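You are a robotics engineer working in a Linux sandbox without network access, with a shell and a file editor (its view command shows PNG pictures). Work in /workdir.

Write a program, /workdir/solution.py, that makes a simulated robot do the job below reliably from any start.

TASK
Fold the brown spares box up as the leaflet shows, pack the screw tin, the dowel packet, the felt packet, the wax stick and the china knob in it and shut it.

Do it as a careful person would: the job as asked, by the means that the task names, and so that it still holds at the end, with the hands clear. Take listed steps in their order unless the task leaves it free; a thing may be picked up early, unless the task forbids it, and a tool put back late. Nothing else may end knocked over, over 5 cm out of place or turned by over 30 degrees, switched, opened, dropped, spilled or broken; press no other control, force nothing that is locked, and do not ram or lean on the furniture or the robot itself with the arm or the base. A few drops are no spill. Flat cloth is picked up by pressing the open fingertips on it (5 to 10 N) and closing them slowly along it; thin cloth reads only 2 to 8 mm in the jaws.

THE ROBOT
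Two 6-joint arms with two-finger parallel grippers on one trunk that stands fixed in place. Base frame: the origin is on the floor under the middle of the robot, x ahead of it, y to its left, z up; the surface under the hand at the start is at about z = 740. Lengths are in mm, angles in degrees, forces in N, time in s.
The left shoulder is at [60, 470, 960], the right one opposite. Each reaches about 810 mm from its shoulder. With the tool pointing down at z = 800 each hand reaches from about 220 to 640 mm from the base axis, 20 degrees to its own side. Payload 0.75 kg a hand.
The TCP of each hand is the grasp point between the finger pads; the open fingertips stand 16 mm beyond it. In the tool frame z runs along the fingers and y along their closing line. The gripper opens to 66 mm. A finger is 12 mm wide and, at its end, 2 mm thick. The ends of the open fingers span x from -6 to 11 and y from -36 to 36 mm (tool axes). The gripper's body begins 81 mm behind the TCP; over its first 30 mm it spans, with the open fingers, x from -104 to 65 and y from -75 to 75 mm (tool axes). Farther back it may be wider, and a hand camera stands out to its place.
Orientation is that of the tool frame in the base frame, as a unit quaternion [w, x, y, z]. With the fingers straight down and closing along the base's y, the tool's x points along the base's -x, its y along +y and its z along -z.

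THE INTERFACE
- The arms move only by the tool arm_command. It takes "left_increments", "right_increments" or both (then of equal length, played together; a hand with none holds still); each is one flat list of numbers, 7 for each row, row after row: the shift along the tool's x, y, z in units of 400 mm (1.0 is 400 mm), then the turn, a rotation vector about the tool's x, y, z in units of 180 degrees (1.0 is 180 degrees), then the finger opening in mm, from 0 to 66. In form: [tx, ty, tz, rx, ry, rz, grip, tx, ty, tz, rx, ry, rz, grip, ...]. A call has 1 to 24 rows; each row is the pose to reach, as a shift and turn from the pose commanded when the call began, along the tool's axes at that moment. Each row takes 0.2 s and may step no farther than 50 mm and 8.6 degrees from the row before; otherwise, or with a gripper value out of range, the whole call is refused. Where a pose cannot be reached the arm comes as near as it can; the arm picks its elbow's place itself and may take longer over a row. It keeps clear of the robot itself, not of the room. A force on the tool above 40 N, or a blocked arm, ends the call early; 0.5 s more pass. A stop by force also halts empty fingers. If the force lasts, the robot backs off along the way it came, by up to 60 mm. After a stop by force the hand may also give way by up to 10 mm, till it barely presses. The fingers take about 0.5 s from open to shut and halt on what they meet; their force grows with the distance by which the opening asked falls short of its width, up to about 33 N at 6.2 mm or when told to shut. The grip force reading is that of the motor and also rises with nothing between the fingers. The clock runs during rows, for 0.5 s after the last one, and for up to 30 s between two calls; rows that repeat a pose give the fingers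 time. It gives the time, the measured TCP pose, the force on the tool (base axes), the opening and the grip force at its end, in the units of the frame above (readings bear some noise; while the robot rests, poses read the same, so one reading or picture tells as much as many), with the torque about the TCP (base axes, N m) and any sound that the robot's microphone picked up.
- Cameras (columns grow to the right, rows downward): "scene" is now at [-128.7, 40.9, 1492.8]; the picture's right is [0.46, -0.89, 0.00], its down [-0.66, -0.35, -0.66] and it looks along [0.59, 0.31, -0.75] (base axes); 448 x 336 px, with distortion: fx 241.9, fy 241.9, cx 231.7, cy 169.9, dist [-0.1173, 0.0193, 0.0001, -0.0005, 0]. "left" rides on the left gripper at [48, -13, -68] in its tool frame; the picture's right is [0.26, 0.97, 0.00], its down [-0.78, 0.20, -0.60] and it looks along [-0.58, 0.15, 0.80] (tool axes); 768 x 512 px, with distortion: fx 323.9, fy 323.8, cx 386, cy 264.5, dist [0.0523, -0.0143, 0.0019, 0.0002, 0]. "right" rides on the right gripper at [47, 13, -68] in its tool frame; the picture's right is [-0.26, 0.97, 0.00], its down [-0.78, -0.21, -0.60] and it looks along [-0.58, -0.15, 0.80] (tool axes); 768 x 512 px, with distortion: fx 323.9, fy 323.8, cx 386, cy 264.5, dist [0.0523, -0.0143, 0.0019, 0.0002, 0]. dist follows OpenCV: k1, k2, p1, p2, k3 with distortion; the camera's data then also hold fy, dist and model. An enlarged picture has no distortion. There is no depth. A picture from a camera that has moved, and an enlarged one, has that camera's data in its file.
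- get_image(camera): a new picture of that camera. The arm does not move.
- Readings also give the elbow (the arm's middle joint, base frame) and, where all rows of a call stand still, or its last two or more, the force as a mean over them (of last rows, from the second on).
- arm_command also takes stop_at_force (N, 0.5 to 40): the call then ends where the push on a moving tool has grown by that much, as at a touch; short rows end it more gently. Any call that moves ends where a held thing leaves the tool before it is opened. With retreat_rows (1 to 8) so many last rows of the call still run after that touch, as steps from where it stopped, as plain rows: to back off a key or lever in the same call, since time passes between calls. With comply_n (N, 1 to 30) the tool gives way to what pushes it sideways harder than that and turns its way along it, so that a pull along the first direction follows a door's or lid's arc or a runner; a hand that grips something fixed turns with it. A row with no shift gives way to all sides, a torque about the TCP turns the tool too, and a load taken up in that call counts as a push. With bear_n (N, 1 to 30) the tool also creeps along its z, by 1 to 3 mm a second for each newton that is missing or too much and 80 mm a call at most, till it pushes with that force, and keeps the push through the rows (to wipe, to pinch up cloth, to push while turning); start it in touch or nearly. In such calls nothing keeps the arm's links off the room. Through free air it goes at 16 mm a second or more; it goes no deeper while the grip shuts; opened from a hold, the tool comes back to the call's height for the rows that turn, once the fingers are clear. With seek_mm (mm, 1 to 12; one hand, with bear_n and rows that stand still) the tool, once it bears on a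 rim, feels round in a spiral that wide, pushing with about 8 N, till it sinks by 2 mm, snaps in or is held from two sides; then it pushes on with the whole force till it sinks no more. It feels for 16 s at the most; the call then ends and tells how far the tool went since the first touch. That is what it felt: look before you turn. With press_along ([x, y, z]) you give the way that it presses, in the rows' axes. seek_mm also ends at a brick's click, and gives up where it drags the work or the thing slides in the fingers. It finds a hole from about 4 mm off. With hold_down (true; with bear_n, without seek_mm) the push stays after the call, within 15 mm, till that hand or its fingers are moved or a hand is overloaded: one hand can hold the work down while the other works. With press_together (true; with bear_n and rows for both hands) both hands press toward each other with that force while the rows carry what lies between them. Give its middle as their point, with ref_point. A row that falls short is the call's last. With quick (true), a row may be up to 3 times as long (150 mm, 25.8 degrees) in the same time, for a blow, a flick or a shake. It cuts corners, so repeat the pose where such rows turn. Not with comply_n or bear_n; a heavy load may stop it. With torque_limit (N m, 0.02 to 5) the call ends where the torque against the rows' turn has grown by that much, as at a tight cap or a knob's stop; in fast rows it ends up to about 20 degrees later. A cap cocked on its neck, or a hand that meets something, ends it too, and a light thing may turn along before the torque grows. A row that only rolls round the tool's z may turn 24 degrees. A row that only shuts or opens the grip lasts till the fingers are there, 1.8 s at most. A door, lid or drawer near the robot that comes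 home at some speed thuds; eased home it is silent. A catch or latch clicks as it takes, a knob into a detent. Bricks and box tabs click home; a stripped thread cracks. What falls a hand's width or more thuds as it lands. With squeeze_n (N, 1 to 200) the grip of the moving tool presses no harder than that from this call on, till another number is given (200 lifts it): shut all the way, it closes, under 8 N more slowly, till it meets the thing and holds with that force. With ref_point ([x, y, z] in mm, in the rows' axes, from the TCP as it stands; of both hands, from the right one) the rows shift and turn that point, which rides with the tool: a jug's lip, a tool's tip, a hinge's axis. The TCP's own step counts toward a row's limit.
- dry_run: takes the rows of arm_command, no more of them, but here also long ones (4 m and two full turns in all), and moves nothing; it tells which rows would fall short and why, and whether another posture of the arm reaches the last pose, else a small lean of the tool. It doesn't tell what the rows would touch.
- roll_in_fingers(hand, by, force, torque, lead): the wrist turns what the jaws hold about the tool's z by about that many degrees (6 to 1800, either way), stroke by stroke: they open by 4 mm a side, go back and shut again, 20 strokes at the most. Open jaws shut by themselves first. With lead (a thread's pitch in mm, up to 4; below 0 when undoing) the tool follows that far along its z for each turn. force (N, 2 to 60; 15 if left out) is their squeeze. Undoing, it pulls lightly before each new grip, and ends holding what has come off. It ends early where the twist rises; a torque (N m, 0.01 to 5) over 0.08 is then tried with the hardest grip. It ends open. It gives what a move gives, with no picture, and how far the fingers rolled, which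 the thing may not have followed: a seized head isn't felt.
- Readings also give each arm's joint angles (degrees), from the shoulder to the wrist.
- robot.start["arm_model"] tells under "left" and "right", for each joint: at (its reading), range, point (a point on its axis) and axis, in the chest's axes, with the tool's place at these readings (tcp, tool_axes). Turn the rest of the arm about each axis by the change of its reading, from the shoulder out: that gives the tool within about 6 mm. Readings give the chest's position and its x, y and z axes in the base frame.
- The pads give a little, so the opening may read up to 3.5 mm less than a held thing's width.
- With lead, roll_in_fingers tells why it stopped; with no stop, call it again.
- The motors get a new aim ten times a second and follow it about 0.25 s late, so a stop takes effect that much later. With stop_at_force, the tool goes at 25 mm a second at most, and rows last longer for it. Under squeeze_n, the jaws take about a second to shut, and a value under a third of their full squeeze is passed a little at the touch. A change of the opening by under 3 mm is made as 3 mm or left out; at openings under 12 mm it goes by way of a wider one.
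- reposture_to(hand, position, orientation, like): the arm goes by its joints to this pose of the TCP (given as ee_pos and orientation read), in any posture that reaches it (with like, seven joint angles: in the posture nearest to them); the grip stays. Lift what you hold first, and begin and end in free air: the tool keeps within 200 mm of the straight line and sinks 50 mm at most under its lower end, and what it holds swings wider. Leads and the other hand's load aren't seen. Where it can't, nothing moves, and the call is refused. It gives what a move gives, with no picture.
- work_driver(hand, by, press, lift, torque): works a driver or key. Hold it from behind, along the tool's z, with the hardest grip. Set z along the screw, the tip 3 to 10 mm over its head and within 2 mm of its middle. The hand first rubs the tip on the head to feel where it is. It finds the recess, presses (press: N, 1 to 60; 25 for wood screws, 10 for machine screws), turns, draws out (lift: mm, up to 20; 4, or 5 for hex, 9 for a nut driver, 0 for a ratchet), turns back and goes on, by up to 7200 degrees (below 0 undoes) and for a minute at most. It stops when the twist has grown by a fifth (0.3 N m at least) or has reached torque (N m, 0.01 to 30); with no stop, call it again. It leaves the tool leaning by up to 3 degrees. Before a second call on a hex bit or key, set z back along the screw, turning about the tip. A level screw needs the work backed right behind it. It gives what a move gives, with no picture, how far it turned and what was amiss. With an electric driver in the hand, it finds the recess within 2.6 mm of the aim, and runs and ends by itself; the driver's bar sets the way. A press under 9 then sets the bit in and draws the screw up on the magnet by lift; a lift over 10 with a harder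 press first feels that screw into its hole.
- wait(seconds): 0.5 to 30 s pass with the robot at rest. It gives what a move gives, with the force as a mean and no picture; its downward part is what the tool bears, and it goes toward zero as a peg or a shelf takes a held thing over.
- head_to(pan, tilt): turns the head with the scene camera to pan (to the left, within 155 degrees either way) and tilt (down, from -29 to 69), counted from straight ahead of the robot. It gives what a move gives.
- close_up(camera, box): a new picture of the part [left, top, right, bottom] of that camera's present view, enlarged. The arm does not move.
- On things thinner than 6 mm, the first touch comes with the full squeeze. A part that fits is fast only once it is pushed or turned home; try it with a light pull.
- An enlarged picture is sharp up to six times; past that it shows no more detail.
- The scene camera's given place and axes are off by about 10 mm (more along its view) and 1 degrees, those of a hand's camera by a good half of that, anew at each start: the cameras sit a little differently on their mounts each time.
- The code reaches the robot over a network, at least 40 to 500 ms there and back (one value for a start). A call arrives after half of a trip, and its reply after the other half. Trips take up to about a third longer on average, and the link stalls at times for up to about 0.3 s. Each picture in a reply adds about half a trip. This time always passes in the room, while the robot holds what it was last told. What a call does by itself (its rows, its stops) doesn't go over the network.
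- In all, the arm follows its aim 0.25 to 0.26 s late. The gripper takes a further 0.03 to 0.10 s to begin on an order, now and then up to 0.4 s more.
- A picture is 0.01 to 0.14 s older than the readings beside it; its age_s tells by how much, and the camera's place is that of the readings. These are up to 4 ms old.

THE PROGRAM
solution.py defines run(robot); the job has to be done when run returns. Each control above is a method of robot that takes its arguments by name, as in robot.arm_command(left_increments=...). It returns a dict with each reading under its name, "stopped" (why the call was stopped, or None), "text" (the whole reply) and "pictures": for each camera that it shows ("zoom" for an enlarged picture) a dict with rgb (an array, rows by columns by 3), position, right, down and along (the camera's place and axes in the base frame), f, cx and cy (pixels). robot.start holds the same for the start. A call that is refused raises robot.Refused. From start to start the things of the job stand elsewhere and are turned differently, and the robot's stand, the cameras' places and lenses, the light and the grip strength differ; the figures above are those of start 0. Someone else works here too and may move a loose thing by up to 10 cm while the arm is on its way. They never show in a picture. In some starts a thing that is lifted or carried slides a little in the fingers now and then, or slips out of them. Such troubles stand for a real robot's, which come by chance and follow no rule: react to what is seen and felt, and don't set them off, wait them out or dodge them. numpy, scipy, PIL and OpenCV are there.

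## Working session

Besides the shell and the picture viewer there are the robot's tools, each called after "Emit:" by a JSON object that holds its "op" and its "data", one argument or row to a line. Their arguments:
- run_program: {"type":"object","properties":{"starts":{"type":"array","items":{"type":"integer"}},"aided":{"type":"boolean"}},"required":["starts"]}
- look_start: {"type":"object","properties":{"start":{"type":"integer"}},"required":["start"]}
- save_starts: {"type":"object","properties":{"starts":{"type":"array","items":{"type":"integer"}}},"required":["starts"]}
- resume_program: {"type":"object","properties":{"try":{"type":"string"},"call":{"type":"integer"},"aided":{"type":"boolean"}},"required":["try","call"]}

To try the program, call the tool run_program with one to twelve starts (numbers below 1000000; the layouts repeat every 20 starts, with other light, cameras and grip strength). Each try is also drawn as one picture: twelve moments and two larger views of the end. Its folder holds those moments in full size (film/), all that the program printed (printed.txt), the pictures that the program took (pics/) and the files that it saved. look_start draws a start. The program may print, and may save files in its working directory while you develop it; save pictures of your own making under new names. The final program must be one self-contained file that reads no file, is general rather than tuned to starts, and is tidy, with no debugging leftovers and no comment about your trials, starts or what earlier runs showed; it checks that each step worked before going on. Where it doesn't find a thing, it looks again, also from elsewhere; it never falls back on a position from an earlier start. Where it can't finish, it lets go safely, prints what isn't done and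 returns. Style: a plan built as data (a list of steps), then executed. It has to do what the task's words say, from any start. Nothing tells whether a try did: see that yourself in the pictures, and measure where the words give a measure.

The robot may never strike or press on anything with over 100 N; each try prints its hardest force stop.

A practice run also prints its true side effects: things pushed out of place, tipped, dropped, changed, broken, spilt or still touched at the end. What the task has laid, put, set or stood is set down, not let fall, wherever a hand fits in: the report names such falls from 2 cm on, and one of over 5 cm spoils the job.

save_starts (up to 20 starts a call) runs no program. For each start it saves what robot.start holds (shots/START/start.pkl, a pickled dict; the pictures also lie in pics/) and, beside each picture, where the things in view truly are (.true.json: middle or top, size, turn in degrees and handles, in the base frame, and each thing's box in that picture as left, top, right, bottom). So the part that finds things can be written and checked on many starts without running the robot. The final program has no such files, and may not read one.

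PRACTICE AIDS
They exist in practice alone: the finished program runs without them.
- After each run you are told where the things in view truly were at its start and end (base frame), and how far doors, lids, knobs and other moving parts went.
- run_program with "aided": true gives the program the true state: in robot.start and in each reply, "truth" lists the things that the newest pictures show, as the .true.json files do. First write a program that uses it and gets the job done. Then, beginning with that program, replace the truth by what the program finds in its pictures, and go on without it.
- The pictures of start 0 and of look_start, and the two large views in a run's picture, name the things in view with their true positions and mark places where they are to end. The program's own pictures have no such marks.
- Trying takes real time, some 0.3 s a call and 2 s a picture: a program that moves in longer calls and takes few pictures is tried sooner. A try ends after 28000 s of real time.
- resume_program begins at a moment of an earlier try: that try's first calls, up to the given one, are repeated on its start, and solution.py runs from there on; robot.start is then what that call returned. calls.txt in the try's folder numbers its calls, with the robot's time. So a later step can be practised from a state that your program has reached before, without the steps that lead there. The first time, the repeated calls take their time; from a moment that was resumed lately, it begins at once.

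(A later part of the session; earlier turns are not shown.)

```bash
cd /workdir; cat dev/g_job.py; cat dev/h_dev.py
```

```text
# ---------------------------------------------------------------- the job

SIGHT = unit([-.21, .055, 1.085])
PARKED = {'left': pose(DOWN, (330, 560, 1080)), 'right': pose(DOWN, (350, -450, 1000))}
# Each view: the camera's place, the point looked at and the turn of the hand, about the middle of what is looked at.
CALIBRATION_VIEWS = [
    ((-120, 0, 330), (-60, 0), -15), ((-200, -60, 260), (20, 0), -15), ((50, 40, 260), (-90, 0), -15),
    ((0, -150, 300), (0, -100), 75), ((0, -230, 240), (0, -20), 75), ((-150, 60, 260), (20, 130), 75),
    ((20, 0, 300), (-10, 0), 140), ((-120, 120, 260), (0, 0), 140), ((-60, -170, 260), (0, 0), -150),
    ((-160, -50, 260), (20, -100), -105), ((0, 200, 280), (0, 140), -105), ((0, 250, 240), (0, 30), -105)]
BOX_VIEWS = [((-170, -50, 330), (-50, 0), -15), ((-10, 150, 320), (60, 60), -15), ((20, -190, 290), (0, -70), 75)]
TRAY_VIEWS = [((0, 160, 300), (0, 60), -105), ((-160, 40, 300), (-60, 15), -15), ((0, 200, 300), (0, 0), 75)]
PART_VIEWS = [((0, 50, 280), (0, 0), -105), ((-70, 0, 280), (0, 0), -15)]
OTHER_VIEWS = [((-160, 170, 330), (0, 0), 120), ((-160, 120, 330), (-60, 50), -60), ((-120, -90, 360), (0, 0), 30)]
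ROLLED = dict.fromkeys(('front wall', 'wall top', 'inner wall', 'left side', 'right side', 'left front ear', 'right front ear'), 90)
SHUT = {'back wall': 90, 'lid': 90, 'lid flap': 88, 'left lid wing': 90, 'right lid wing': 90}


def view_pose(arm, eye, target, turn):
    """The hand's pose that shows the target in the part of the picture that the fingers leave free."""
    R = rz(turn) @ DOWN
    now, wanted = R @ SIGHT, unit(target - eye)
    R = from_rotvec(unit(np.cross(now, wanted)) * math.degrees(math.acos(min(1, now @ wanted)))) @ R
    return at(R, arm.mount[:3, 3], eye)


def views_of(box, name):
    """Views from outside that show best how far a panel is folded, the best one first."""
    _, _, way, outline = PANELS[name]
    middle = apply(inv(box.pose) @ box.panels()[name], (*np.mean(outline, 0), 0))
    for lean, far, turn in itertools.product((28, 15, 0, -20), (270, 220), (-15, 165) if way[0] else (75, -105)):
        back = np.array([*(np.array(way) * cs(lean)[1]), cs(lean)[0]])
        yield middle + far * back, (middle - middle[2] * back)[:2], turn


class Job:
    """The steps of the job. Each looks at what it has done, tries again if need be, and tells whether it worked."""

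    def __init__(self, robot):
        self.robot = robot
        self.arm = Arm(robot, 'left')
        self.box = self.first = self.edge = self.tray = self.tray_home = None
        self.loose, self.parts = set(), {}

    def picture(self):
        self.arm.wait(.5)
        return View(self.robot.get_image(camera='left')['pictures']['left'], self.arm)

    def pictures_from(self, origin, spots):
        for eye, target, turn in spots:
            T = view_pose(self.arm, apply(origin, eye), apply(origin, (*target, 0)), turn + yaw_of(origin))
            if self.arm.room(T) > 3:
                self.arm.travel(T, height=min(T[2, 3], TABLE + 190))
                yield self.picture()

    def attempt(self, move, *args):
        try:
            move(self.arm, *args)
        except (Trouble, self.robot.Refused) as trouble:
            print(f'Trying again: {trouble}')
            self.arm.let_go()

    def work(self, move, name, *args):
        """Makes a move across a crease, with the hand set as suits the arm's joints best."""
        best, crease = -99, None
        for tilt, turn in itertools.product((0, 5, -5, 10, -10), (1, -1)):
            if best < 25 - 1.5 * abs(tilt):
                trial = Crease(self.box, name, turn, tilt)
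                score = min(25, Ghost(self.arm).rehearse(move, trial, *args)) - 1.5 * abs(tilt)
                if score > best:
                    best, crease = score, trial
        if crease:
            stance(crease, best)
            self.attempt(move, crease, *args)
        else:
            print(f'The {name} is out of reach')

    def find_blank(self):
        Arm(self.robot, 'right').swing(PARKED['right'])
        scene = View(self.robot.start['pictures']['scene'])
        for pan in (20, 40, 30):
            self.box, found = find_blank(scene)
            if found > .4:
                self.edge = table_edge(scene, self.box) - self.box.x
                return True
            self.arm.swing(PARKED['left'])
            self.robot.head_to(pan=pan, tilt=52)
            scene = View(self.robot.get_image(camera='scene')['pictures']['scene'])
        return False

    def fit_camera(self, view):
        grips = [view]
        for opening in (45, 25):
            self.arm.path([(self.arm.aim, opening)], hold=4)
            grips.append(self.picture())
        self.arm.path([(self.arm.aim, OPEN)], hold=3)
        self.arm.mount = fit_mount('left', grips)

    def calibrate(self):
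        """Fits the errors of the arm's readings to views of the flat blank from all round."""
        for reach in (90, 160, 160):
            self.arm.offset, self.arm.shift, views = np.zeros(6), np.zeros(3), []
            for view in self.pictures_from(pose(np.eye(3), apply(self.box.pose, (0, 60, 0))), CALIBRATION_VIEWS):
                if not views:
                    self.fit_camera(view)
                    self.box = search_place([view], self.box, reach, np.arange(-reach / 9, reach / 9 + 1, 2), 5)
                views.append(view)
                self.box, _ = refine(views, self.box, (30, 18, 10, 6, 3) if len(views) < 6 else (8, 4), arm=self.arm)
            self.box, found = refine(views, self.box, (4, 3, 2), arm=self.arm)
            note(self.arm, 'calibrated %.2f' % found)
            if found > .7:
                self.first, self.edge = self.box, self.edge + self.box.x
                return True
        return False

    def look(self, ranges=None, v=0):
        """Finds the box again. ranges holds the creases that were just worked, with the angles that they may have."""
        ranges, views = ranges or {}, []
        self.loose |= set(ranges)
        for name in list(ranges)[:'back wall' not in ranges]:
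            views += itertools.islice(self.pictures_from(self.box.pose, views_of(self.box, name)), 1)
        for spots in (BOX_VIEWS, OTHER_VIEWS):
            views += self.pictures_from(self.box.pose @ pose(np.eye(3), (0, v, 0)), spots)
            box, found = track(views, self.box, ranges, self.loose)
            seen(self, views, box, found, ranges)
            if found > .5:
                self.box = box
                return
        raise Trouble('the box does not look as it should')

    def centre(self, dy, within):
        """Slides the box by a standing wall to where there is room round it, if it has strayed from there."""
        walls = ['front wall'] if self.box['inner wall'] > 80 else [w for w in ('left side', 'right side') if self.box[w] > 58]
        goal = (self.edge + 180, self.first.y + dy, 0)
        for _ in range(3 * bool(walls)):
            if math.dist(goal[:2], (self.box.x, self.box.y)) < within and abs(self.box.yaw) < 3 + within / 6:
                return True
            self.work(slide, walls[0], self.box.placed(*goal))
            self.box = self.box.placed(*goal)
            self.look()
        return False

    def bend(self, name, top):
        """Starts a flat panel, or folds a raised one toward top, and sees how far it has sprung back."""
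        start = self.box[name]
        self.centre(-50 if 'lid' in name else 20, 12 if start < 7 and 'left' in name else 30)
        if start < 7:
            self.work(lift, name)
        else:
            self.work(squeeze, name, self.box[name], top)
        if 'side' in name and start > 40:
            self.loose |= set(ears_of(name))
        self.look({name: (-3, min(100, 42 + 1.5 * start))}, 190 if 'lid' in name else 0)

    def raise_flap(self, name, top, least):
        """Bends a panel over and over till it stays at the least angle."""
        for _ in range(10):
            if self.box[name] >= least:
                return True
            self.bend(name, top + 5 * (self.box[name] > least - 9))
        return self.box[name] >= least - 5

    def raise_side(self, name):
        """A side will stand upright once it has been folded so far that its ears have been bent back a little."""
        top = 156 if 'left' in name else 161
        for _ in range(10):
            if self.box[name] > 76:
                if self.box[name] > 91 or np.mean([self.box[ear] for ear in ears_of(name)]) < -12.5:
                    return True
                top += 3
            self.bend(name, top)
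        return self.box[name] > 80

    def raise_sides(self):
        """Begins with the side that has the more room for the hand."""
        order = ('left side', 'right side')[::1 if self.box.x - self.edge > 180 else -1]
        return all(map(self.raise_side, order)) and self.centre(20, 20)

    def fold_ear(self, name, top, least):
        for _ in range(4):
            if self.box[name] >= least:
                return True
            self.centre(20, 35)
            self.attempt(sweep_ear, self.box, name, top)
            self.look({name: (-51, 99)})
        return self.box[name] >= 50

    def square_side(self, name):
        for _ in range(2):
            if self.box[name] >= 85:
                return True
            self.work(squeeze, name, self.box[name], 95)
            self.look({name: (40, 100)})
        return self.box[name] >= 80

    def roll_front(self):
        """Rolls the front wall over. It is fast when it stays upright and its tabs have clicked."""
        clicks = self.arm.clicks
        for _ in range(4):
            self.work(pinch_again if self.box['front wall'] > 82 else roll_over, 'front wall')
            self.box, self.loose = self.box.folded(ROLLED), {'left back ear', 'right back ear'}
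            if self.arm.clicks == clicks:
                self.look({'front wall': (50, 92), 'inner wall': (0, 100), 'left side': (70, 92), 'right side': (70, 92)})
            else:
                self.look()
            if self.box['front wall'] > 82:
                self.box = self.box.folded(ROLLED)
                self.work(press_roll, 'front wall')
            if self.arm.clicks > clicks:
                return True
        return False

    def crease_back(self):
        for _ in range(3):
            self.work(tip_up, 'front wall')
            self.look({'back wall': (0, 70), 'lid': (-3, 12)})
            if self.box['back wall'] > 18:
                return True
        return False

    def others(self, name):
        """What else stands round a part."""
        return [part for part in self.parts.values() if part.name != name] + [self.tray, walls_of(self.box)]

    def survey(self):
        """Finds the tray and the parts that are still on it or near it."""
        near, views = self.tray or Part('tray', self.first.x - 10, self.first.y - 360), []
        wanted = [name for name in SPOTS if name not in self.parts or not lies_in(self.parts[name], self.box)]
        for spots, least in ((TRAY_VIEWS, .68), (OTHER_VIEWS, .45)):
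            views += self.pictures_from(pose(np.eye(3), near.pose[:3, 3]), spots)
            self.tray, sure = find_tray(views, near, 160)
            near = self.tray if sure > .6 else near
            self.parts = {name: part for name, part in self.parts.items() if name not in wanted}
            for name in wanted:
                part, found = find_part(views, Part(name, near.x, near.y), 240, self.others(name))
                seen_part(self, views, part, found)
                if found > least:
                    self.parts[name] = part
            seen_part(self, views, self.tray, sure)
            if sure > .6 and len(self.parts) == len(SPOTS):
                return True
        return False

    def seek(self, name):
        """Finds a part round the place where it should be, and else wherever it is."""
        near, views = self.parts[name], []
        for spots, reach, least in ((PART_VIEWS, 45, .62), (OTHER_VIEWS, 210, .45)):
            views += self.pictures_from(pose(np.eye(3), near.pose[:3, 3]), spots)
            part, sure = find_part(views, near, reach, self.others(name))
            seen_part(self, views, part, sure)
            if sure > least:
                self.parts[name] = part
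                return True
        del self.parts[name]
        return self.survey()

    def shift_tray(self, shift):
        tray = self.tray
        self.attempt(slide_tray, tray, shift, list(self.parts.values()) + [walls_of(self.box)])
        self.tray = tray.placed(tray.x + shift[0], tray.y + shift[1], tray.yaw)
        return self.survey()

    def move_part(self, arm, part, grasp, opening):
        """Takes a part to the box, if it is still where it was seen. One that is far off is only brought nearer."""
        arm.travel(moved(grasp, Z * 75), opening, TABLE + 150)
        view = self.picture()
        there = search_place([view], part, 6, [0], 1)
        seen_part(self, [view], there, outline_seen([view], there))
        if outline_seen([view], there) < .5:
            return
        grasp = moved(grasp, there.pose[:3, 3] - part.pose[:3, 3])
        if -grasp[2, 2] < cs(17)[0]:
            goal = nearer_spot(part.placed(part.x, part.y, bearing(grasp[:2, 1]) - 90), self.others(part.name))
        else:
            goal = free_spot(part, self.box, [other for other in self.parts.values() if lies_in(other, self.box)])
        try:
            pick_up(arm, part, grasp, opening)
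            carry(arm, grasp, setting_down(grasp, goal), walls_of(self.box))
        finally:
            self.parts[part.name] = part.placed(*apply(arm.now, TIP)[:2], goal.yaw)

    def pack(self, name):
        for _ in range(6):
            part = self.parts[name]
            if lies_in(part, self.box):
                return True
            grasp = best_grasp(self.arm, part, self.others(name), 10 if self.tray_home is None else 35)
            if grasp:
                self.attempt(self.move_part, part, *grasp)
                found = self.seek(name)
            else:
                self.tray_home = self.tray_home or self.tray
                found = self.shift_tray(tray_shift(self.tray, self.box, self.edge))
            if not found:
                break
        return False

    def return_tray(self):
        for _ in range(3):
            shift = (self.tray_home or self.tray).pose[:3, 3] - self.tray.pose[:3, 3]
            if np.linalg.norm(shift) < 15:
                return True
            self.shift_tray(shift)
        return False

    def shut(self):
        self.look()
        for _ in range(3):
            flap = self.box['lid flap']
            self.work(shut_lid, 'back wall')
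            self.box, self.loose = self.box.folded(SHUT), set()
            self.look({'back wall': (24, 96), 'lid': (0, 96)})
            if self.box['back wall'] > 84 and self.box['back wall'] + self.box['lid'] > 171:
                return True
            self.box = self.box.folded({'lid flap': flap})
        return False

    def park(self):
        self.arm.travel(PARKED['left'])
        return True


PLAN = [
    ('find the blank', Job.find_blank),
    ('calibrate the arm', Job.calibrate),
    ('raise the sides', Job.raise_sides),
    ('fold the left back ear in', Job.fold_ear, 'left back ear', 148, 74),
    ('fold the right back ear in', Job.fold_ear, 'right back ear', 148, 74),
    ('fold the left front ear in', Job.fold_ear, 'left front ear', 148, 72),
    ('fold the right front ear in', Job.fold_ear, 'right front ear', 148, 72),
    ('crease the top of the front wall', Job.raise_flap, 'wall top', 150, 80),
    ('raise the front wall', Job.raise_flap, 'front wall', 115, 55),
    ('square the left side', Job.square_side, 'left side'),
    ('square the right side', Job.square_side, 'right side'),
    ('roll the front wall over the ears', Job.roll_front),
    ('crease the flap', Job.raise_flap, 'lid flap', 122, 64),
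    ('crease the left wing', Job.raise_flap, 'left lid wing', 150, 85),
    ('crease the right wing', Job.raise_flap, 'right lid wing', 150, 85),
    ('put the box back in its place', Job.centre, 20, 14),
    ('crease the back wall', Job.crease_back),
    ('find the parts', Job.survey),
    *((f'pack the {name}', Job.pack, name) for name in SPOTS),
    ('put the tray back', Job.return_tray),
    ('shut the lid', Job.shut),
    ('take the hand away', Job.park),
]


import pickle
np.set_printoptions(precision=1, suppress=True, linewidth=200)
def truth(r): return {t['name'].replace('brown spares box ', ''): t for t in r.get('truth', [])}
ANG = dict.fromkeys(HINGES, 0.0); GAUGE = [np.eye(4)]; LOG = []; SHOWN = {}; VERBOSE = []; MAXLOOK = 0
SHORT = {n: ''.join(w[0] for w in n.split()) + ('d' if n == 'lid' else '') for n in NAMES}
def true_box(T):
    for n, t in T.items():
        if n in ANG and 'now' in t: ANG[n] = t['now']
    PP = Box(0, 0, 0, ANG).panels(); A = []; W = []
    if 'brown spares box' in T: A.append((0, 0, 0)); W.append(T['brown spares box']['centre'])
    for n, t in T.items():
        if n in ANG and 'pivot' in t:
            par, a, way, poly = PANELS[n]
            if all(p in T for p in lineage(par)[:-1]) and 'ear' not in n and 'wing' not in n:
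                A.append(apply(PP[n], (a[0], 0, 0) if way[0] else (0, a[1], 0))); W.append(t['pivot'])
    if not A: return None
    A, W = np.array(A, float)[:, :2], np.array(W, float)[:, :2]; a, w = A - A.mean(0), W - W.mean(0)
    yaw = bearing([(a * w).sum(), (a[:, 0] * w[:, 1] - a[:, 1] * w[:, 0]).sum()]) if len(A) > 1 else T.get('brown spares box', {}).get('yaw', 0)
    B = pose(rz(yaw), (*(W.mean(0) - rz(yaw)[:2, :2] @ A.mean(0)), 741.4))
    for hidden, child in (('front wall', 'wall top'), ('back wall', 'lid')):
        if hidden not in T and child in T:
            q = apply(inv(B), T[child]['pivot']); ANG[hidden] = bearing([abs(q[1]) - 81.6, q[2]])
    B = GAUGE[0] @ B
    return Box(B[0, 3], B[1, 3], yaw_of(B), ANG)
def changes(b):
    out = ' '.join('%s=%.0f' % (SHORT[n], a) for n, a in b.angles.items() if abs(a - SHOWN.get(n, 0)) > 2.5)
    SHOWN.update({n: a for n, a in b.angles.items() if abs(a - SHOWN.get(n, 0)) > 2.5}); return out
def stance(c, best):
    if c.tilt or best < 15: print('[t%d m%.0f]' % (c.tilt, best + 1.5 * abs(c.tilt)), end='')
def note(arm, tag):
    if arm.robot is None: return
    b = true_box(truth(arm.reply)) if 'truth' in arm.reply else None
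    if tag.startswith('.') and not any(tag.startswith(v) for v in VERBOSE): return
    heard = 'click ' if 'click' in arm.reply['text'] else ''
    if any(tag.startswith(v) for v in VERBOSE): print(tag, 'w%.0f' % arm.width, 'F%.0f' % np.linalg.norm(arm.force), b and 'y%.0f' % b.y, heard, end='')
    else: print(tag, heard, end='')
    if b and VERBOSE and (any(tag.startswith(v) for v in VERBOSE) or tag[:4] in ('sq15', 'sq16', 'sq11', 'pinc')): print('(%s)' % changes(b), end=' ')
def flat(o):
    if isinstance(o, Box): return ('Box', o.x, o.y, o.yaw, o.angles)
    if isinstance(o, Part): return ('Part', o.name, o.x, o.y, o.yaw)
    if isinstance(o, dict): return {k: flat(v) for k, v in o.items()}
    return o.copy() if isinstance(o, (set, list)) else o
def unflat(o):
    if isinstance(o, tuple) and o[0] in ('Box', 'Part'): return globals()[o[0]](*o[1:])
    if isinstance(o, dict): return {k: unflat(v) for k, v in o.items()}
    return o
def dump(job):
    return dict(arm=dict(vars(job.arm), reply=None, robot=None), job=flat({k: v for k, v in vars(job).items() if k not in ('robot', 'arm')}), gauge=GAUGE[0], ang=dict(ANG), calls=CALLS[0])
CALLS = [0]
class Counted:
    def __init__(s, robot): s.r = robot; s.start = robot.start; s.Refused = robot.Refused
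    def __getattr__(s, n):
        def call(**kw): CALLS[0] += 1; return getattr(s.r, n)(**kw)
        return call
_picture = Job.picture
def picture(self):
    v = _picture(self); arm = self.arm; v.call = CALLS[0]; v.truth = {}
    if 'truth' in self.robot.start: arm.wait(.5); v.truth = truth(arm.reply)
    LOG.append(dict(kind='view', call=v.call, hand=arm.name, q=v.q, width=v.width, lens=v.lens, truth=v.truth, offset=arm.offset, shift=arm.shift, mount=arm.mount)); return v
Job.picture = picture
EST = dict.fromkeys(HINGES, 0.0)
LOOKS = [0]
def seen(job, views, box, found, ranges):
    LOOKS[0] += 1
    if MAXLOOK and LOOKS[0] > MAXLOOK: raise Trouble('stop')
    T = {}
    for w in views: T.update(w.truth)
    b = true_box(T) if T else None
    LOG.append(dict(kind='look', calls=[w.call for w in views], prior=vars(job.box), true=vars(b or box), est=vars(box), ranges=ranges, loose=set(job.loose), seen=list(T), state=dump(job)))
    out = ' '.join('%s=%.0f' % (SHORT[n], a) for n, a in box.angles.items() if abs(a - EST[n]) > 3.5 or n in ranges); EST.update({n: a for n, a in box.angles.items() if abs(a - EST[n]) > 3.5 or n in ranges})
    if math.dist((box.x, box.y), (job.box.x, job.box.y)) > 8 or abs(box.yaw - job.box.yaw) > 3: out += ' B%+.0f%+.0f%+.0f' % (box.x - job.box.x, box.y - job.box.y, box.yaw - job.box.yaw)
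    if found < .7: out += ' q%.2f' % found
    if b:
        bad = ' '.join('%s:%.0f/%.0f' % (SHORT[n], box[n], b[n]) for n in HINGES if n in T and abs(box[n] - b[n]) > (4 if n in ranges else 9) and not ('front ear' in n and n not in ranges))
        if math.dist((box.x, box.y), (b.x, b.y)) > 3: bad += ' xy%.0f,%.0f' % (box.x - b.x, box.y - b.y)
        if bad: out += ' ERR ' + bad
    print('>' + out, end='| ')
def seen_part(job, views, part, sure):
    T = {}
    for w in views: T.update(w.truth)
    t = T.get(part.name if part.name != 'tray' else 'flat grey tray'); e = t and math.dist(apply(GAUGE[0], t['centre'])[:2], (part.x, part.y))
    LOG.append(dict(kind='part', calls=[w.call for w in views], est=flat(part), sure=sure, true=t))
    print('%s%.1f%s' % (part.name[:2], sure, ' ERR%.0f' % e if t and e > 5 else ''), end=' ')
def run(robot):
    job = Job(Counted(robot)); start = 0
    if RESUME:
        s = [e for e in pickle.load(open('/workdir/runs/%s/log.pkl' % RESUME[0], 'rb')) if e['kind'] == 'step' and e['i'] == RESUME[1]][0]; start = s['i']; CALLS[0] = s['calls']
        if 'arms' in s:
            s['arm'] = s['arms'][0]; mk = lambda d: ('Box', d['x'], d['y'], d['yaw'], d['angles']); s['job'] = dict(box=mk(s['box']), first=mk(s['first']), edge=s['edge'], loose={'left back ear', 'right back ear', 'back wall', 'lid', 'lid flap', 'left lid wing', 'right lid wing'})
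        vars(job.arm).update(s['arm'], robot=job.robot, reply=robot.start); vars(job).update(unflat(s['job']))
        GAUGE[0] = s['gauge']; ANG.update(s['ang'])
        if len(RESUME) > 2:
            k = [e for e in pickle.load(open('/workdir/runs/%s/log.pkl' % RESUME[0], 'rb')) if e['kind'] == 'look'][RESUME[2]]; d = k['est']
            if 'state' in k: vars(job).update(unflat(k['state']['job']))
            job.box = Box(d['x'], d['y'], d['yaw'], d['angles']); job.loose = k['loose']; ANG.update(k['true']['angles']); CALLS[0] = k['calls'][-1] + 1
            job.arm.take(robot.start); job.arm.aim_q = job.arm.q; job.arm.grip = OPEN; job.arm.swing(job.arm.aim)
        SHOWN.update(ANG); EST.update(job.box.angles)
    try:
        for i, (what, step, *args) in list(enumerate(PLAN))[start:STOP]:
            LOG.append(dict(kind='step', i=i, **dump(job))); print('\n%d@%d' % (i, CALLS[0]), end=' ')
            try: ok = step(job, *args)
            except (Trouble, robot.Refused) as e: ok = False; print('RAISED', e)
            if what == 'calibrate the arm' and 'truth' in robot.start:
                T = {}
                for e in LOG: T.update(e.get('truth', {}))
                b = true_box(T); GAUGE[0] = job.box.pose @ inv(b.pose)
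            if not ok: print('FAILED', what); break
        else: LOG.append(dict(kind='step', i=i + 1, **dump(job))); print('\n%d@%d' % (i + 1, CALLS[0]))
    finally: pickle.dump(LOG, open('log.pkl', 'wb'))
```

```bash
cd /workdir; cat dev/a_base.py dev/b_arm.py
```

```text
"""Folds the spares box, packs the five parts in it and shuts it.

Lengths are in mm, angles in degrees, forces in N. Poses are 4 x 4 matrices in the robot's base frame.
"""
import copy
import itertools
import math
import re

import cv2
import numpy as np
from scipy.ndimage import gaussian_filter1d
from scipy.optimize import least_squares
from scipy.spatial.transform import Rotation

TABLE = 740.0
X, Y, Z = np.eye(3)


class Trouble(Exception):
    """A step can't go on as planned."""


# ---------------------------------------------------------------- geometry

def cs(a):
    return math.cos(math.radians(a)), math.sin(math.radians(a))


def heading(a):
    return np.array(cs(a))


def bearing(v):
    return math.degrees(math.atan2(v[1], v[0]))


def wrapped(a, period=360):
    return (a + period / 2) % period - period / 2


def rx(a):
    c, s = cs(a)
    return np.array([[1, 0, 0], [0, c, -s], [0, s, c]])


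def ry(a):
    c, s = cs(a)
    return np.array([[c, 0, s], [0, 1, 0], [-s, 0, c]])


def rz(a):
    c, s = cs(a)
    return np.array([[c, -s, 0], [s, c, 0], [0, 0, 1]])


def unit(v):
    v = np.asarray(v, float)
    return v / np.maximum(np.linalg.norm(v, axis=-1, keepdims=True), 1e-9)


def dot(a, b):
    return (a * b).sum(-1)


def rotvec(R):
    return np.degrees(Rotation.from_matrix(R).as_rotvec())


def from_rotvec(v):
    return Rotation.from_rotvec(np.radians(v)).as_matrix()


def frame(z, y):
    z = unit(z)
    y = unit(np.asarray(y, float) - z * (z @ y))
    return np.column_stack([np.cross(y, z), y, z])


def pose(R, p=(0, 0, 0)):
    T = np.eye(4)
    T[:3, :3], T[:3, 3] = R, p
    return T


def inv(T):
    return pose(T[:3, :3].T, -T[:3, :3].T @ T[:3, 3])


def apply(T, P):
    return np.asarray(P, float) @ T[:3, :3].T + T[:3, 3]


def at(R, point, target):
    """The pose with the axes R that brings one of its points to the target."""
    return pose(R, np.asarray(target, float) - R @ np.asarray(point, float))


def moved(T, shift):
    return pose(T[:3, :3], T[:3, 3] + shift)


def nudge(x):
    return pose(from_rotvec(x[:3]), x[3:6])


def blend(A, B, s):
    turn = rotvec(A[:3, :3].T @ B[:3, :3])
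    return pose(A[:3, :3] @ from_rotvec(s * turn), A[:3, 3] + s * (B[:3, 3] - A[:3, 3]))


def gap(A, B):
    """Distance and angle between two poses."""
    return np.linalg.norm(A[:3, 3] - B[:3, 3]), np.linalg.norm(rotvec(A[:3, :3].T @ B[:3, :3]))


def yaw_of(T):
    return bearing(T[:2, 0])


def in_polygon(polygon, P):
    a = np.asarray(polygon, float)
    b = np.roll(a, -1, 0)
    x, y = P[:, :1], P[:, 1:2]
    left = x < a[:, 0] + (y - a[:, 1]) * (b[:, 0] - a[:, 0]) / (b[:, 1] - a[:, 1] + 1e-9)
    return (((a[:, 1] > y) != (b[:, 1] > y)) & left).sum(1) % 2 == 1


# ---------------------------------------------------------------- the arms

SIDE = {'left': -1, 'right': 1}
Q_LOW = np.array([-175, -104, 2, -175, -105, -175.0])
Q_HIGH = np.array([175, 70, 178, 175, 126, 175.0])
ELBOW_BEND, LINK, HAND = 59.55, 300.0, 199.7
TOOL_AXES = np.array([[0, 0, 1], [0, 1, 0], [-1, 0, 0.0]])
DOWN = frame(-Z, Y)
OPEN = 66.0
TIP = np.array([3.3, 0, 16])
FULL_GRIP = 200
MOUNT = {name: pose(frame([-.577, -.153 * m, .802], [-.778, -.205 * m, -.597]), [47.4, 12.5 * m, -68.4])
         for name, m in SIDE.items()}


def shoulder(name):
    return np.array([60, -470.0 * SIDE[name], 960])


def chain(name, q):
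    """The tool's pose, and a point and the direction of each joint's axis."""
    m, S = SIDE[name], shoulder(name)
    R1 = rz(m * q[0])
    R2 = R1 @ ry(q[1])
    R3 = R2 @ ry(q[2] - 90)
    R4 = R3 @ rx(m * q[3])
    R5 = R4 @ ry(q[4])
    R6 = R5 @ rx(m * q[5])
    E = S + R2 @ [ELBOW_BEND, 0, LINK]
    W = E + R3[:, 0] * LINK
    axes = np.array([m * Z, R1[:, 1], R1[:, 1], m * R3[:, 0], R4[:, 1], m * R5[:, 0]])
    return pose(R6 @ TOOL_AXES, W + R6[:, 0] * HAND), np.array([S, S, E, W, W, W]), axes


def fk(name, q):
    return chain(name, q)[0]


def ik(name, T, near=None):
    m, R6 = SIDE[name], T[:3, :3] @ TOOL_AXES.T
    d = T[:3, 3] - HAND * R6[:, 0] - shoulder(name)
    a, b, span = math.hypot(ELBOW_BEND, LINK), LINK, np.linalg.norm(d)
    if not 80 < span < a + b - 0.01:
        return None
    q1, up = bearing(d), bearing([math.hypot(d[0], d[1]), d[2]])
    q2 = 90 - up - math.degrees(math.acos((a * a + span * span - b * b) / (2 * a * span))) - bearing([LINK, ELBOW_BEND])
    q3 = 90 - up + math.degrees(math.acos((b * b + span * span - a * a) / (2 * b * span))) - q2
    M = (rz(q1) @ ry(q2 + q3 - 90)).T @ R6
    q5 = math.degrees(math.acos(np.clip(M[0, 0], -1, 1)))
    both = [np.array([m * q1, q2, q3, m * bearing([-s * M[2, 0], s * M[1, 0]]), s * q5,
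                      m * bearing([s * M[0, 2], s * M[0, 1]])]) for s in (1, -1)]
    return both[0] if near is None else min(both, key=lambda q: np.abs(q - near)[3:].sum())


def lead(name, q, way, push=None):
    """How far the soft joints must be told beyond q to get there against sag and friction, and to push with a force."""
    T, P, A = chain(name, q)
    masses = [((P[1] + P[2]) / 2, 0.8, 1), ((P[2] + P[3]) / 2, 0.7, 2), (0.6 * P[3] + 0.4 * T[:3, 3], 0.8, 5)]
    weight = sum(-9.81e-3 * mass * np.cross(A, p - P)[:, 2] * (np.arange(6) <= link) for p, mass, link in masses)
    friction = np.array([.2, .6, .5, .1, .15, .03])
    torque = friction * way
    if push is not None:
        torque = torque + np.cross(A, T[:3, 3] - P) @ push / 1000
    side = np.clip(torque / friction, -1, 1)
    play = np.array([.19, .42 + .09 * abs(weight[1]), .41, .17, .22, .18])
    sag = np.array([0, .15, 0, 0, 0, 0]) + np.array([0, .17, .145, .5, .55, 0]) * weight
    return side * play - sag + (torque - friction * side) / np.array([3.5, 6.5, 6.5, .9, 1.8, .5])


def margin(q):
    return min(*(q - Q_LOW), *(Q_HIGH - q), 168 - q[2])


class Slipped(Trouble):
    """What the hand carried has left it."""


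class Arm:
    """One arm, moved in true poses: the errors of its readings and the give of its joints are allowed for."""

    def __init__(self, robot, name):
        self.robot, self.name = robot, name
        self.offset, self.shift, self.mount = np.zeros(6), np.zeros(3), MOUNT[name]
        self.way, self.extra_press = np.zeros(6), 0.0
        self.carrying, self.clicks = False, 0
        self.take(robot.start)
        self.sent, self.aim_q, self.grip = self.q.copy(), self.q.copy(), self.width

    def take(self, reply):
        q = np.delete(reply[self.name + '_joint angles'], 2)
        T, P, A = chain(self.name, q)
        J = np.radians(np.cross(A, T[:3, 3] - P).T)
        self.q = q + J.T @ np.linalg.solve(J @ J.T + 16 * np.eye(3), np.array(reply[self.name + '_ee_pos']) - T[:3, 3])
        self.width, self.force = reply[self.name + '_grip_width'], np.array(reply[self.name + '_ft_force'])
        self.clicks += 'click' in reply['text']
        self.reply = reply

    def true(self, q):
        return moved(fk(self.name, q + self.offset), self.shift)

    @property
    def now(self):
        return self.true(self.q)

    @property
    def aim(self):
        return self.true(self.aim_q)

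    def joints(self, T, near=None):
        q = ik(self.name, moved(T, -self.shift), None if near is None else near + self.offset)
        return None if q is None else q - self.offset

    def room(self, *poses):
        """How far the joints stay from their limits on the way through the poses; below 0 where that can't be gone."""
        q, least = None, 999
        for T in poses:
            q = self.joints(T, q)
            if q is None:
                return -999
            least = min(least, margin(q))
        return least

    def wait(self, seconds):
        self.take(self.robot.wait(seconds=seconds))

    def swing(self, T):
        """Goes to a pose in free air by the joints."""
        q = self.joints(T)
        if q is None:
            raise Trouble('a pose is out of reach')
        way = np.sign(q - self.q)
        sent = q + lead(self.name, q, way)
        C = fk(self.name, sent)
        reply = self.robot.reposture_to(hand=self.name, position=C[:3, 3].tolist(),
                                        orientation=np.roll(Rotation.from_matrix(C[:3, :3]).as_quat(), 1).tolist(),
                                        like=np.insert(sent, 2, 0).tolist())
        self.sent, self.aim_q, self.way = sent, q, way
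        self.heed(reply)

    def heed(self, reply):
        """Takes in a move's reply. Gives the row at which a released grip cut it short, if it did."""
        self.take(reply)
        if not reply['stopped']:
            return None
        self.sent = self.q.copy()
        row = re.search(r'row (\d+).*held thing', reply['stopped'])
        if row and not self.carrying:
            return int(row.group(1))
        self.aim_q = self.q.copy()
        raise (Slipped if row else Trouble)(reply['stopped'])

    def send(self, rows, **options):
        """Plays rows of (joint angles, opening)."""
        while rows:
            start, q0, g0, flat, ends = inv(fk(self.name, self.sent)), self.sent, self.grip, [], []
            for q, g in rows:
                mm, deg = gap(fk(self.name, q0), fk(self.name, q))
                n = max(1, math.ceil(mm / 45), math.ceil(deg / 8))
                if ends and ends[-1] + n > 24:
                    break
                for f in np.arange(1, n + 1) / n:
                    D = start @ fk(self.name, q0 + (q - q0) * f)
                    flat += [*(D[:3, 3] / 400), *(rotvec(D[:3, :3]) / 180), min(OPEN, max(0, g0 + (g - g0) * f))]
                q0, g0 = q, g
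                ends.append(len(flat) // 7)
            reply = self.robot.arm_command(**{self.name + '_increments': [float(a) for a in flat]}, **options)
            self.sent, self.grip = q0, g0
            cut = self.heed(reply)
            done = len(ends) if cut is None else sum(end < cut for end in ends)
            self.grip = g0 if cut is None else rows[done][1]
            rows = rows[done:]

    def path(self, points, mm=25, deg=6.5, hold=1, push=None, **options):
        """Goes in straight lines through poses, or (pose, opening) pairs, at so many mm and degrees a row."""
        rows, A, g0, q, turned_at = [], self.aim, self.grip, self.aim_q, self.aim_q
        for point in points:
            B, g = point if isinstance(point, tuple) else (point, g0)
            far, round_by = gap(A, B)
            n = max(1, math.ceil(far / mm - 1e-6), math.ceil(round_by / deg - 1e-6))
            todo = [(i / n, 1 / n) for i in range(n, 0, -1)]
            while todo:
                f, step = todo.pop()
                ahead = self.joints(blend(A, B, f), q)
                if ahead is None or (ahead < Q_LOW).any() or (ahead > Q_HIGH).any():
                    raise Trouble('a path leaves the reach of the arm')
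                if abs(ahead[3] - q[3]) > 6 and step > .02 / n:
                    todo += [(f, step / 2), (f - step / 2, step / 2)]
                    continue
                q = ahead
                going = np.abs(q - turned_at) > 0.08
                self.way, turned_at = np.where(going, np.sign(q - turned_at), self.way), np.where(going, q, turned_at)
                rows.append((q + lead(self.name, q, self.way, push), g0 + (g - g0) * f))
            A, g0 = B, g
        self.aim_q = q
        self.send(rows + rows[-1:] * hold, **options)

    def bear(self, points, force, **options):
        """Runs through the points pressing down, and corrects the press by what is felt on the way."""
        for i in range(0, len(points), 3):
            self.path(points[i:i + 3], hold=0, push=-Z * (force + self.extra_press), **options)
            note(self, '.bear')
            self.extra_press = np.clip(self.extra_press + .6 * (force - self.force[2]), -10, 12)

    def close(self, T, force):
        """Shuts the fingers at a pose and waits till they have come to rest."""
        self.path([(T, 0)], hold=4, squeeze_n=force)
        for _ in range(8):
            before = self.width
            self.wait(.5)
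            if before - self.width < .4:
                break

    def rise(self, by):
        self.path([moved(self.aim, Z * by)], hold=0)

    def above(self, T, height, q):
        """The pose straight over T at that height, or as high as the joints allow."""
        while T[2, 3] < height - 1:
            higher = moved(T, Z * min(10, height - T[2, 3]))
            ahead = self.joints(higher, q)
            if ahead is None or margin(ahead) < 1:
                break
            T, q = higher, ahead
        return T

    def travel(self, T, opening=OPEN, height=TABLE + 190):
        """Goes up to a safe height, over, and down to the pose."""
        self.extra_press = 0.0
        up, over = self.above(self.aim, height, self.aim_q), self.above(T, height, None)
        if up[2, 3] > self.aim[2, 3] + 1:
            self.path([(up, opening)], mm=35, hold=0)
        self.swing(over)
        if over[2, 3] > T[2, 3] or self.grip != opening:
            self.path([(T, opening)], mm=30)

    def let_go(self):
        """Opens the hand and draws it back and up from wherever it is."""
        self.carrying = False
        for _ in range(3):
            T = self.aim
            back = moved(T, 8 * Z - 12 * T[:3, 2])
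            try:
                return self.path([(back, OPEN), moved(back, 40 * Z - 50 * T[:3, 2])], mm=8, squeeze_n=FULL_GRIP)
            except Trouble:
                continue


class Ghost(Arm):
    """A stand-in for an arm that goes through a move in thought only."""

    def __init__(self, arm):
        vars(self).update(vars(arm), robot=None, least=999)

    def wait(self, seconds):
        pass

    def swing(self, T):
        self.q = self.aim_q = self.joints(T)
        if self.room(T) < 0:
            raise Trouble('a pose is out of reach')

    def send(self, rows, **options):
        self.q = self.aim_q
        for q, self.grip in rows:
            self.least, self.width = min(self.least, margin(q)), self.grip

    def rehearse(self, move, *args):
        """How far the joints would stay from their limits; below 0 where the move can't be made."""
        try:
            move(self, *args)
        except Trouble:
            return -999
        return self.least
```

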